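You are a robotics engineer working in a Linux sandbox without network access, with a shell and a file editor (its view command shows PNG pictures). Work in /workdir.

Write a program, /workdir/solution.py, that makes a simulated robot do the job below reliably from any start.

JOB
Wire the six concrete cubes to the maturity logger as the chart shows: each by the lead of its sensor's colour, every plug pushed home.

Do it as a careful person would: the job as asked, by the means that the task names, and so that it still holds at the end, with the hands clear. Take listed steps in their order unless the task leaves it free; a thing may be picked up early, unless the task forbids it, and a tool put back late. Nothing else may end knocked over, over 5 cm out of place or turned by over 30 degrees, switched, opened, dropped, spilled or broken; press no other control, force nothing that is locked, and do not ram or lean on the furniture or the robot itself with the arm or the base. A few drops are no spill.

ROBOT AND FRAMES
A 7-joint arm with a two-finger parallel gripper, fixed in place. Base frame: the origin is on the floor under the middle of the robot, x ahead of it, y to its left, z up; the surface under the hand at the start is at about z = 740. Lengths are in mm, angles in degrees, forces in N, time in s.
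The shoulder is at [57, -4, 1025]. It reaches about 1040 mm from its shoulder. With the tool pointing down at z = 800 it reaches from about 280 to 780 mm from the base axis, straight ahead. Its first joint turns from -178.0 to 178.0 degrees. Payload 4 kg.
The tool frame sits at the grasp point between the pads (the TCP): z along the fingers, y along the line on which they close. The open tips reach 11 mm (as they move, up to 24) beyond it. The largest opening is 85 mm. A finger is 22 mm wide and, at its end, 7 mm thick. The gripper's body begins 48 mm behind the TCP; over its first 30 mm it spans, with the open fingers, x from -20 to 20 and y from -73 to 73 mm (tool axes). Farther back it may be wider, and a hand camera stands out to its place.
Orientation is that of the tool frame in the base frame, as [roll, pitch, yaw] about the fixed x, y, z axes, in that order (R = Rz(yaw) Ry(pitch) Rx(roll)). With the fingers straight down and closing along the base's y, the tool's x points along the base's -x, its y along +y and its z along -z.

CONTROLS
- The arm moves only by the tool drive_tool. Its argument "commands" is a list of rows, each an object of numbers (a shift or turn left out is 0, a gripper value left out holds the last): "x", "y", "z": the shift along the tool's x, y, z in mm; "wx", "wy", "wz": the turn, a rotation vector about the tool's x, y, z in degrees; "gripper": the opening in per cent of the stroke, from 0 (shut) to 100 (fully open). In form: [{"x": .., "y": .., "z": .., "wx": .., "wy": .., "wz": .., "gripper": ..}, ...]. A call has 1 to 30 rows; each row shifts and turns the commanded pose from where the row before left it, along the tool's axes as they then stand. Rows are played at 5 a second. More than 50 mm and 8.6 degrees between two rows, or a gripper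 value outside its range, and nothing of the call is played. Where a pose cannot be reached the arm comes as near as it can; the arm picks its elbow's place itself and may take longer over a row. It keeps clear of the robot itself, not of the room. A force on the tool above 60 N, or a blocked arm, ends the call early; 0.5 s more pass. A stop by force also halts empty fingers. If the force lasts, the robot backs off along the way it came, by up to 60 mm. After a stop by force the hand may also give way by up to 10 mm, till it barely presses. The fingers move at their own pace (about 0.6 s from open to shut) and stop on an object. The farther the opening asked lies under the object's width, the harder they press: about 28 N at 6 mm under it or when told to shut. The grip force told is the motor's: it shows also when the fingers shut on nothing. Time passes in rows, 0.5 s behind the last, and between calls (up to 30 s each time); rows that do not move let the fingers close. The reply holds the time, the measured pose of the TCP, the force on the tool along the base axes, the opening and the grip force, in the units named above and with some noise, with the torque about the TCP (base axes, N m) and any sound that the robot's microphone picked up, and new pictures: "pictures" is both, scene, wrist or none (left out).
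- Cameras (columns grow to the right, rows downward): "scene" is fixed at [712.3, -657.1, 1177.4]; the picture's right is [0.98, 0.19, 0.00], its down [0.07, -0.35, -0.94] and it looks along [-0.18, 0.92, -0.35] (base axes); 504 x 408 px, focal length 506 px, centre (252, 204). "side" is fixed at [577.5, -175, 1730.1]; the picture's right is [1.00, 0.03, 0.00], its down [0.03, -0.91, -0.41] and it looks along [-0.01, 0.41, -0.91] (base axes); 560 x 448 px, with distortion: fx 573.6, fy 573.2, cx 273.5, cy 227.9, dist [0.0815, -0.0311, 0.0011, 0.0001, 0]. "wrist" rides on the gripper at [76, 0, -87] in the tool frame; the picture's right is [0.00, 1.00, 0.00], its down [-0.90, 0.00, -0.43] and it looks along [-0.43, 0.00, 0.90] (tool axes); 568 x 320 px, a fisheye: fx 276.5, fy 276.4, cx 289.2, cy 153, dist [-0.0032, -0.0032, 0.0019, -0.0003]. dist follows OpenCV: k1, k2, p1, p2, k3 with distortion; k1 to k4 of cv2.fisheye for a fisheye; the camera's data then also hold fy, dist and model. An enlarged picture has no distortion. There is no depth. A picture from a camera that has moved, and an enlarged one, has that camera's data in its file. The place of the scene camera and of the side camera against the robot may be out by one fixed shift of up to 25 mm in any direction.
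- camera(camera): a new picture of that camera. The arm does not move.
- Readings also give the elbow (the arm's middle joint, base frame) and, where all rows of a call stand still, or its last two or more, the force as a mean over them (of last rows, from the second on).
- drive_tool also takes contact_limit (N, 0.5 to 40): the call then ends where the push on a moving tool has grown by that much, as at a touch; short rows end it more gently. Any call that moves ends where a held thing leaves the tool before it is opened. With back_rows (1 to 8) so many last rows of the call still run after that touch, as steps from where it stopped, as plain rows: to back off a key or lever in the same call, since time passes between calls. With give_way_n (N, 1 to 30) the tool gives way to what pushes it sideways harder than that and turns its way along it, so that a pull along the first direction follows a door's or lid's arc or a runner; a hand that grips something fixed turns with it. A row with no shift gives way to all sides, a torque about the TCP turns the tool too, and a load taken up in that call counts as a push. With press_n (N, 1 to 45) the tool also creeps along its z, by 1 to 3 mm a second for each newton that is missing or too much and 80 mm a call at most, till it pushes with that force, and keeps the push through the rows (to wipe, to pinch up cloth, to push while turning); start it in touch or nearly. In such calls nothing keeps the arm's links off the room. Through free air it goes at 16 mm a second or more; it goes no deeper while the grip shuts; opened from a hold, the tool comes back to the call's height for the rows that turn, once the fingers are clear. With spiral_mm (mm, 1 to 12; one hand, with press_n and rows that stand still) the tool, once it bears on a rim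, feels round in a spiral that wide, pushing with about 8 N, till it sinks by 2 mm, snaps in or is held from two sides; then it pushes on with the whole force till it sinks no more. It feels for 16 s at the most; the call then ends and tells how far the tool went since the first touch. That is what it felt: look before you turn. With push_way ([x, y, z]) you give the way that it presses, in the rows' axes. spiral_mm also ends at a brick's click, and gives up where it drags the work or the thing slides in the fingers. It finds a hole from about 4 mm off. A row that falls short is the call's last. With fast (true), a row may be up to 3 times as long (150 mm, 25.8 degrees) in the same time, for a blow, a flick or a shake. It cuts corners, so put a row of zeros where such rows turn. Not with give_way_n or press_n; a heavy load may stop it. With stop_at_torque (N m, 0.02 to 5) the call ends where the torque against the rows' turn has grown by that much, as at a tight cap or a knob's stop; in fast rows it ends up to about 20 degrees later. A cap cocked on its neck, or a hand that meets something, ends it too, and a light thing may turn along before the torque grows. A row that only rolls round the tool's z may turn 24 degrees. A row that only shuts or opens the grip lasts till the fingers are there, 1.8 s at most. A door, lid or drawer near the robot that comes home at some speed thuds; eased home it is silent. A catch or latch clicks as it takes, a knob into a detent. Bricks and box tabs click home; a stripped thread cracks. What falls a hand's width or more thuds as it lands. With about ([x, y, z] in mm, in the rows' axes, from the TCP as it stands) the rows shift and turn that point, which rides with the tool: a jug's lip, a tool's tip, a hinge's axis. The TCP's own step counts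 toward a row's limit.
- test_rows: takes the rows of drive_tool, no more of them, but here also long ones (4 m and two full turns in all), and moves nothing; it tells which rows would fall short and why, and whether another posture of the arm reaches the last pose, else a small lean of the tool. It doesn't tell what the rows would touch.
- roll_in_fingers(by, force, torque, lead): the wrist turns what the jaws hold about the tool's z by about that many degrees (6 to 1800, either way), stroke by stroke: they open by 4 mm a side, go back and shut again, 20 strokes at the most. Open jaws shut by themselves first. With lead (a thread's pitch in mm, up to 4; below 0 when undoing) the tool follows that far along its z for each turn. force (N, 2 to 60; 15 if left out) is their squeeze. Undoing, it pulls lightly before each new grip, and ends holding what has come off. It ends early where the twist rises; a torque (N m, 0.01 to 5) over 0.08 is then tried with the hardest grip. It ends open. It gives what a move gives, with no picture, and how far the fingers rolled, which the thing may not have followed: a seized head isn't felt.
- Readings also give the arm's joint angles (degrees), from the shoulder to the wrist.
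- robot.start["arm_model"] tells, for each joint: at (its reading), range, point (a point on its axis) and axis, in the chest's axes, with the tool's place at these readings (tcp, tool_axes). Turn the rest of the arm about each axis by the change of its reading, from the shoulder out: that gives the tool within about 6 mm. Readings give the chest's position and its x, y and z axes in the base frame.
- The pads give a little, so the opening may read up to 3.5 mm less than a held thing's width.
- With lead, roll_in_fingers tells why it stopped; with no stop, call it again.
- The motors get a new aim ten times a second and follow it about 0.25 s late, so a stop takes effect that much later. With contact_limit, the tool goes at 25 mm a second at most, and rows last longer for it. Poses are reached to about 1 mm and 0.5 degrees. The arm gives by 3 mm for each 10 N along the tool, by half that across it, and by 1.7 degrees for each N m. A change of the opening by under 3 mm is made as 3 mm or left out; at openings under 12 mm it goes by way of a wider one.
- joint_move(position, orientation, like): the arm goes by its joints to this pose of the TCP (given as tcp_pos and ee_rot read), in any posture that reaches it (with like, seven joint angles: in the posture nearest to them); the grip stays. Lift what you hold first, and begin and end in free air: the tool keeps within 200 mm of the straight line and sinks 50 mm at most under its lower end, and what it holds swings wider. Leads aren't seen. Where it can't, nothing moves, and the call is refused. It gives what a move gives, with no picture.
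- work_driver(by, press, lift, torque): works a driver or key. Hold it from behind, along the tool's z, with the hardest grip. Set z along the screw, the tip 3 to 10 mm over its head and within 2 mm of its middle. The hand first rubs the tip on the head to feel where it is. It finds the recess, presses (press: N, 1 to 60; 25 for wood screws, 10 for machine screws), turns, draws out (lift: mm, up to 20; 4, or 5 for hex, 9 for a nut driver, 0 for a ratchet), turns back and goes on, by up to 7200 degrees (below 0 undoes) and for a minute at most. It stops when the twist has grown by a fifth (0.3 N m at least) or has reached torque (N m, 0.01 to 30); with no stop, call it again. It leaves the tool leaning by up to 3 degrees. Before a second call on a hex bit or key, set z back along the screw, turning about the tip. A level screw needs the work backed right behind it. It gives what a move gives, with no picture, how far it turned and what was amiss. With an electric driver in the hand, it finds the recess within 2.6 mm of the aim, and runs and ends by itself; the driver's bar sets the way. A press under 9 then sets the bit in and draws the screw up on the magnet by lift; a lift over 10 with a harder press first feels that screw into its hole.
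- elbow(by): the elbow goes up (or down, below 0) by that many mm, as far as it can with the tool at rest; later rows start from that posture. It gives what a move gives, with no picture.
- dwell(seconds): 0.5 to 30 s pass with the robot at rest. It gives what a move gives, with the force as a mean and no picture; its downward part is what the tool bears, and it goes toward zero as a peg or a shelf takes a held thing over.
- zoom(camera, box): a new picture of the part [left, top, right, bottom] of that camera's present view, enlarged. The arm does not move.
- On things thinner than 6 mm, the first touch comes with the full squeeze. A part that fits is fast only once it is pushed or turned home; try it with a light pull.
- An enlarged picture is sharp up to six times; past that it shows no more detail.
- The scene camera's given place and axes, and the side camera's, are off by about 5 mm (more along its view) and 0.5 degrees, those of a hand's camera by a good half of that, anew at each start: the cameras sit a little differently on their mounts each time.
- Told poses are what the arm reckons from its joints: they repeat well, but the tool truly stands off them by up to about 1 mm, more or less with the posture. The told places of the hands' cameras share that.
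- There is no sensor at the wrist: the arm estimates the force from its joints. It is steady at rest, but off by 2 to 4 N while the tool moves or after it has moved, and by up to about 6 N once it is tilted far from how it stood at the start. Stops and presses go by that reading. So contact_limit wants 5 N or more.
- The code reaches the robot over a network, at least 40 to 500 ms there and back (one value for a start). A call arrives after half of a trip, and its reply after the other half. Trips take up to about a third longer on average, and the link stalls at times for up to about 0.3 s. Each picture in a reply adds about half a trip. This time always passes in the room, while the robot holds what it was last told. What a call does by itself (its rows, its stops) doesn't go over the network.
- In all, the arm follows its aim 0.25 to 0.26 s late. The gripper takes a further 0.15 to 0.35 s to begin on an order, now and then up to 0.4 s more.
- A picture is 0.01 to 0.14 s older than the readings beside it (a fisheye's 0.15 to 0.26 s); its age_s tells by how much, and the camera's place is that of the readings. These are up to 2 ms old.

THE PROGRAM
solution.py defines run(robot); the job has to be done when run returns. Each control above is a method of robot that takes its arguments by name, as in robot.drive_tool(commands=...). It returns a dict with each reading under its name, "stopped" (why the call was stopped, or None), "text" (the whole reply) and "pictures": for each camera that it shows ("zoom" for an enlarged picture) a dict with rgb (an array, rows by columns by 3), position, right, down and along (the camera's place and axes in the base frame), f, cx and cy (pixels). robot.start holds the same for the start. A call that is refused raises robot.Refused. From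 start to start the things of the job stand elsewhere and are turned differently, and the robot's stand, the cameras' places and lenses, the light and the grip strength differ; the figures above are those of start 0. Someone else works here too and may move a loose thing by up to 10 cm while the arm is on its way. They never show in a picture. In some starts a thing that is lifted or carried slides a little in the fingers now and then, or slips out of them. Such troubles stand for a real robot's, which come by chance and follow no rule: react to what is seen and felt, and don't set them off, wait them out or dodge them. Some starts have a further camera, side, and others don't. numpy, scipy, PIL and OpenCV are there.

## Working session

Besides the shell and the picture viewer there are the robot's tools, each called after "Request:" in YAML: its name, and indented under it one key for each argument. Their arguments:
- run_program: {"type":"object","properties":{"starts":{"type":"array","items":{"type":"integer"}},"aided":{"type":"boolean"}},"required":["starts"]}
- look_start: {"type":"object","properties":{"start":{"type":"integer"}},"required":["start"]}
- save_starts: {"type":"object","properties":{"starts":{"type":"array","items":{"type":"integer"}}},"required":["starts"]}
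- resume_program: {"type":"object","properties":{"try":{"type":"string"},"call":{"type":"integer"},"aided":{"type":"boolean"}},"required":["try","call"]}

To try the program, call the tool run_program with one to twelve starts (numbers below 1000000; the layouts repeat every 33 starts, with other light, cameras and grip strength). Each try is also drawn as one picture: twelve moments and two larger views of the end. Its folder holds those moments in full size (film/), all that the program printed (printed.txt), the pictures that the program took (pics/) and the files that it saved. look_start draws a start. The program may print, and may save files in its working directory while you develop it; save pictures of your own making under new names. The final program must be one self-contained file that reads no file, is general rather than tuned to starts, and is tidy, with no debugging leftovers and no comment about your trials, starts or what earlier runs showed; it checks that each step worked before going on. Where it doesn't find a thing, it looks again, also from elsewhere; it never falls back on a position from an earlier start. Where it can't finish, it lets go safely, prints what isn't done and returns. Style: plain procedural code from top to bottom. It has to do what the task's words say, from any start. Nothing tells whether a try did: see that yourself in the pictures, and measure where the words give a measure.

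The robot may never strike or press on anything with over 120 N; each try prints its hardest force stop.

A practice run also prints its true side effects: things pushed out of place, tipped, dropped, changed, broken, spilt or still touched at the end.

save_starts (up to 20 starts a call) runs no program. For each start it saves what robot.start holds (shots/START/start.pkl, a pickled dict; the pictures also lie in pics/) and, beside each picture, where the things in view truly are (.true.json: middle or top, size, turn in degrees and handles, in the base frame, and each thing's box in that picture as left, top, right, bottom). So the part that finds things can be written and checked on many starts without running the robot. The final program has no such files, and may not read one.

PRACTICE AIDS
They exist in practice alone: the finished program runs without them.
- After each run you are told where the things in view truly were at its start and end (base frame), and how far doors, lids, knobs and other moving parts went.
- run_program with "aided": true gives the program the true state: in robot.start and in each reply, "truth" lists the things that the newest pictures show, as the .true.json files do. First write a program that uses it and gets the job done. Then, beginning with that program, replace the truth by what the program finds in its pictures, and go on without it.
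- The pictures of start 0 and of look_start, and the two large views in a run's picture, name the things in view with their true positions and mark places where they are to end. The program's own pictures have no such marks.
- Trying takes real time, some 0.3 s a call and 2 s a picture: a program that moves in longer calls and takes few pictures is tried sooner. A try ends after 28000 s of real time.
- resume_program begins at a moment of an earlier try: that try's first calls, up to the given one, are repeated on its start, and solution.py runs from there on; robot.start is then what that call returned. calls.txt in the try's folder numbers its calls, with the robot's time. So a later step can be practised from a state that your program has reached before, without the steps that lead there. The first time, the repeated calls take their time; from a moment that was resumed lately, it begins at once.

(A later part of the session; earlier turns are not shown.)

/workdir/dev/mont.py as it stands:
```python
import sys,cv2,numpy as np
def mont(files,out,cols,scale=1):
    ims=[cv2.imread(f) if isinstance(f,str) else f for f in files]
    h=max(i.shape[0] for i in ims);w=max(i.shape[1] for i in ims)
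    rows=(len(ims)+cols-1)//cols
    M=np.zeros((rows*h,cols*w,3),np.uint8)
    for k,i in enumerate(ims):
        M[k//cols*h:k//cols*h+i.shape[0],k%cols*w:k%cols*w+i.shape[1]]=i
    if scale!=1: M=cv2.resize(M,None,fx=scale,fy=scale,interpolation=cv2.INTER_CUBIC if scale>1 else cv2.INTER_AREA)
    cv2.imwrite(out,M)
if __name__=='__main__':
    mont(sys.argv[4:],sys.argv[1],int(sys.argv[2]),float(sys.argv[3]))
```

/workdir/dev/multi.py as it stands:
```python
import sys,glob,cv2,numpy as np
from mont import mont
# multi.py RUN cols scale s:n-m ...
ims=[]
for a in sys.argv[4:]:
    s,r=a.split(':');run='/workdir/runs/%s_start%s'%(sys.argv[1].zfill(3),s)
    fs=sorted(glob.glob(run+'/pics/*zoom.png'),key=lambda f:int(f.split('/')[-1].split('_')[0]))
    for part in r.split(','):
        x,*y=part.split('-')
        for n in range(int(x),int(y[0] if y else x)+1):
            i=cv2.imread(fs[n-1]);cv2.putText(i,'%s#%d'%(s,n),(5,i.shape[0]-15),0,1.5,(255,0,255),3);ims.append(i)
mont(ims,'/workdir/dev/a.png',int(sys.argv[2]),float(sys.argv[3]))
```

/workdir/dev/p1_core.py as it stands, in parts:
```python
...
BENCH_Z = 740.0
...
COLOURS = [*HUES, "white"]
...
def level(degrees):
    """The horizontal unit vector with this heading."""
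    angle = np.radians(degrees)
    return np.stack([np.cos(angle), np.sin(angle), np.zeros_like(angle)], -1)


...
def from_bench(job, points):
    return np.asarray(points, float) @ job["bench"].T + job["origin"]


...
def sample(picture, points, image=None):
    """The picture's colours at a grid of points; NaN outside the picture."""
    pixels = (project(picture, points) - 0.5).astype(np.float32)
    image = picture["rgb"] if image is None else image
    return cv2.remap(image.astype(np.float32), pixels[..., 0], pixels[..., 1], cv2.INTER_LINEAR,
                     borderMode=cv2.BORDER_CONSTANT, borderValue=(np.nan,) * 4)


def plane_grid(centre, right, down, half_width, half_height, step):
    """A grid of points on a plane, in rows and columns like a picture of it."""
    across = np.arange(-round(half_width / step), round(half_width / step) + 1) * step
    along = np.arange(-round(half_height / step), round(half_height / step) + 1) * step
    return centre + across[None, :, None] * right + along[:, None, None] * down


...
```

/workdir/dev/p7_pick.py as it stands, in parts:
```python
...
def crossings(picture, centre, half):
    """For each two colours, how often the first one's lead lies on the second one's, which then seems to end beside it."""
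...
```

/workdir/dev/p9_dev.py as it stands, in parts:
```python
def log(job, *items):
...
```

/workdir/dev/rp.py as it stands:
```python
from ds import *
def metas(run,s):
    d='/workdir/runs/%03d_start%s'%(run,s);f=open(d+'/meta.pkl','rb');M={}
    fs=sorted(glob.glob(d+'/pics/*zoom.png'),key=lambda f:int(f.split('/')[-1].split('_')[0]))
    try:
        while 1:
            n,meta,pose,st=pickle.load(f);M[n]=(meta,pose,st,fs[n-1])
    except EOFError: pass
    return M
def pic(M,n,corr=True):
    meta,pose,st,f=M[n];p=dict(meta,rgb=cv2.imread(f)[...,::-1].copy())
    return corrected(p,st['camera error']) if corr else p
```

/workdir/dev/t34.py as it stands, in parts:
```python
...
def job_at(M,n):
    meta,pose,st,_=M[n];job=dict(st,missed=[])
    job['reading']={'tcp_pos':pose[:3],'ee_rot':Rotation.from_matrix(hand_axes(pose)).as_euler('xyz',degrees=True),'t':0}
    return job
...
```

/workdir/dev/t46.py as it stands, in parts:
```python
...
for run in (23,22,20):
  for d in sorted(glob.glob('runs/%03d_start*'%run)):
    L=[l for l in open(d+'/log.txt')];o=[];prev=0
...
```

View /workdir/dev/a.png

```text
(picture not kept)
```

```bash
cd /workdir; sed -n 202,312p runs/027_start91/log.txt | grep -v "  bear\|   way" | cut -c1-150 | head -75; cd dev; python3 multi.py 27 6 0.5 91:12,49,57,64,71,78-84,86,88,90-96,99,100,103
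```

```text
1066 #77 == white logger
1080 #78 white [((0.68), [-152.0, 81.0, 746.0], -14)] None
1088 #79 white [((0.77), [-147.0, 79.0, 746.0], -14), ((0.51), [-69.0, 103.0, 746.0], 161)] ('drawing', 124, [-38.0, 30.0, 0.0], False)
1105 #80  near [((0.78), [2.0, 4.2], -9), ((0.48), [-18.2, 11.6], -20), ((0.47), [39.1, 54.0], 16)]
1105 #80  grasp ('drawing', 101, False, False)
1115 #80  take drawing touch 1.24 width 6.70 miss 2.89 up 0.60
1117 #80  spot [-120.0, 150.0] turn 30.00 cost 12.76
1122 #80   MISS [-3.6, 2.0, 1.8, 0.2, -0.3, -0.4] [-7.8, 1.6, 4.4]
1125 #80  laid True 8.82 6.10 swing False
1136 #81  near [((0.77), [-26.2, 3.7], 21), ((0.53), [-35.8, -12.0], 13)]
1136 #81  grasp ('fetching', 99, False, True)
1144 #82  near [((0.87), [-1.8, 0.4], 2)]
1144 #82  grasp ('fetching', 75, False, True)
1153 #82  take fetching touch 0.64 width 11.90 miss 3.70 up 1.20
1154 #82  spot [-140.0, 170.0] turn 0.00 cost 2.97
1162 #82  laid True 2.34 11.60 swing True
1171 #82  take plugging touch 0.73 width 11.60 miss 2.30 up 1.20
1172 #83  grip -8.60 2 0.95
1180 #83  take plugging touch 0.73 width 11.90 miss 2.49 up 1.20
1181 #84  grip -8.80 -3 1.08
1189 #84  take plugging touch 0.63 width 11.90 miss 3.17 up 1.20
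1190 #85  grip -7.80 -1 1.09
1191 #85  spot [-120.0, 190.0] turn 0.00 cost 3.34
1198 #85  laid True 1.84 11.60 swing False
1207 #86  near [((0.94), [-15.8, 7.1], 30)]
1207 #86  grasp ('fetching', 60, False, True)
1217 #86  take fetching touch 0.43 width 11.90 miss 1.95 up 1.20
1218 #86  spot [-140.0, 230.0] turn 0.00 cost 3.70
1224 #86  laid True 1.73 11.90 swing True
1232 #86  take plugging touch 0.33 width 0.00 miss 1.92 up 1.20
1246 #87 white [((0.96), [-156.0, 183.0, 746.0], 65), ((0.63), [-157.0, 119.0, 746.0], -24)] ('fetching', 87, [0.0, 40.0, 0.0], False)
1263 #88  near [((0.63), [-0.8, 0.7], -4)]
1263 #88  grasp ('fetching', 88, False, True)
1272 #88  take fetching touch 3.33 width 11.60 miss 3.67 up 1.20
1274 #88  spot [-80.0, 170.0] turn 15.00 cost 10.38
1282 #88  laid True 1.55 11.60 swing True
1290 #88  take plugging touch 0.73 width 11.60 miss 2.89 up 1.20
1291 #89  grip -19.80 -3 0.59
1303 #89  take plugging touch 2.13 width 0.30 miss 7.33 up 1.20
1317 #90 white [((0.86), [-113.0, 196.0, 746.0], 65), ((0.58), [-116.0, 164.0, 746.0], 11)] ('fetching', 83, [20.0, -10.0, 0.0], False)
1328 #91  near [((0.89), [22.6, 20.2], 53), ((0.78), [-2.0, -0.5], -2)]
1328 #91  grasp ('fetching', 82, False, True)
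1337 #91  take fetching touch -0.26 width 11.60 miss 4.13 up 3.60
1339 #91  spot [-60.0, 230.0] turn 0.00 cost 7.01
1347 #91  laid True 3.67 11.60 swing False
1363 #92  near [((0.98), [-20.8, -7.3], 30)]
1363 #92  grasp ('plugging', 29, False, None)
1374 #93  near [((0.94), [-0.0, 1.0], 2)]
1374 #93  grasp ('plugging', 16, False, None)
1383 #93  take plugging touch 0.03 width 11.60 miss 2.48 up 1.20
1384 #94  grip -1.20 -3 1.11
1407 #95  hole facing -90.00 0.16 [0.9, -1.1] fit -0.40 -2 1.08
1413 #96  poke [1.0, 0.0] depth 9.71 fit -1.20 -6 0.92 tip [-0.7, -0.8, -8.7]
1420 #96  boot 6.40 [1.7, 5.5, 9.9]
1445 #96  push 6.40 click 0
1452 #97  boot 6.40 [-0.0, 0.3, 0.5]
1468 #97  push 6.40 click 1
1474 #99  seat white logger None match 0.75 rise 0.40 off 1.80
1474 #99 == white sensor
1491 #100 white [((0.55), [-16.0, -102.0, 746.0], -126)] ('fetching', 81, [0.0, 10.0, 0.0], False)
1512 #101  near []
1562 #108 white [((0.53), [-21.0, -118.0, 746.0], -120), ((0.44), [47.0, -82.0, 746.0], -135)] ('fetching', 93, [0.0, -10.0, 0.0], False)
```

View /workdir/dev/a.png

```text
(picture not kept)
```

```bash
cd /workdir; cat > dev/t47.py <<'EOF'
from t34 import *
seen=set();ims=[]
for run in (27,23):
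  for d in sorted(glob.glob('runs/%03d_start*'%run)):
    s=d.split('start')[1]
    if int(s)%33 in seen: continue
    seen.add(int(s)%33);M=metas(run,s)
    L=[l for l in open(d+'/log.txt') if ' order ' in l][0];n=int(L.split()[1][1:])
    for k,al in ((n-2,250),(n-1,-250)):
        job=job_at(M,k);p=pic(M,k);place=from_bench(job,[al,215,BENCH_Z+3])
        c=crossings(p,place,250)
        g=plane_grid(from_bench(job,[al,205,BENCH_Z+3]),level(job['angle']),-level(job['angle']+90),245,130,0.8)
        im=u8(sample(p,g));cv2.putText(im,'%s(%d) '%(s,int(s)%33)+' '.join('%s/%s%.1f'%(COLOURS[i][0],COLOURS[j][0],c[i,j]) for i,j in zip(*np.nonzero(c))),(4,20),0,0.7,(160,0,160),2);ims.append(im)
print(len(ims),ims[0].shape)
for k in range(0,len(ims),12): mont(ims[k:k+12],'dev/c%d.png'%(k//12),3,1.0)
EOF
python3 dev/t47.py
```

```text
36 (325, 613, 3)
```

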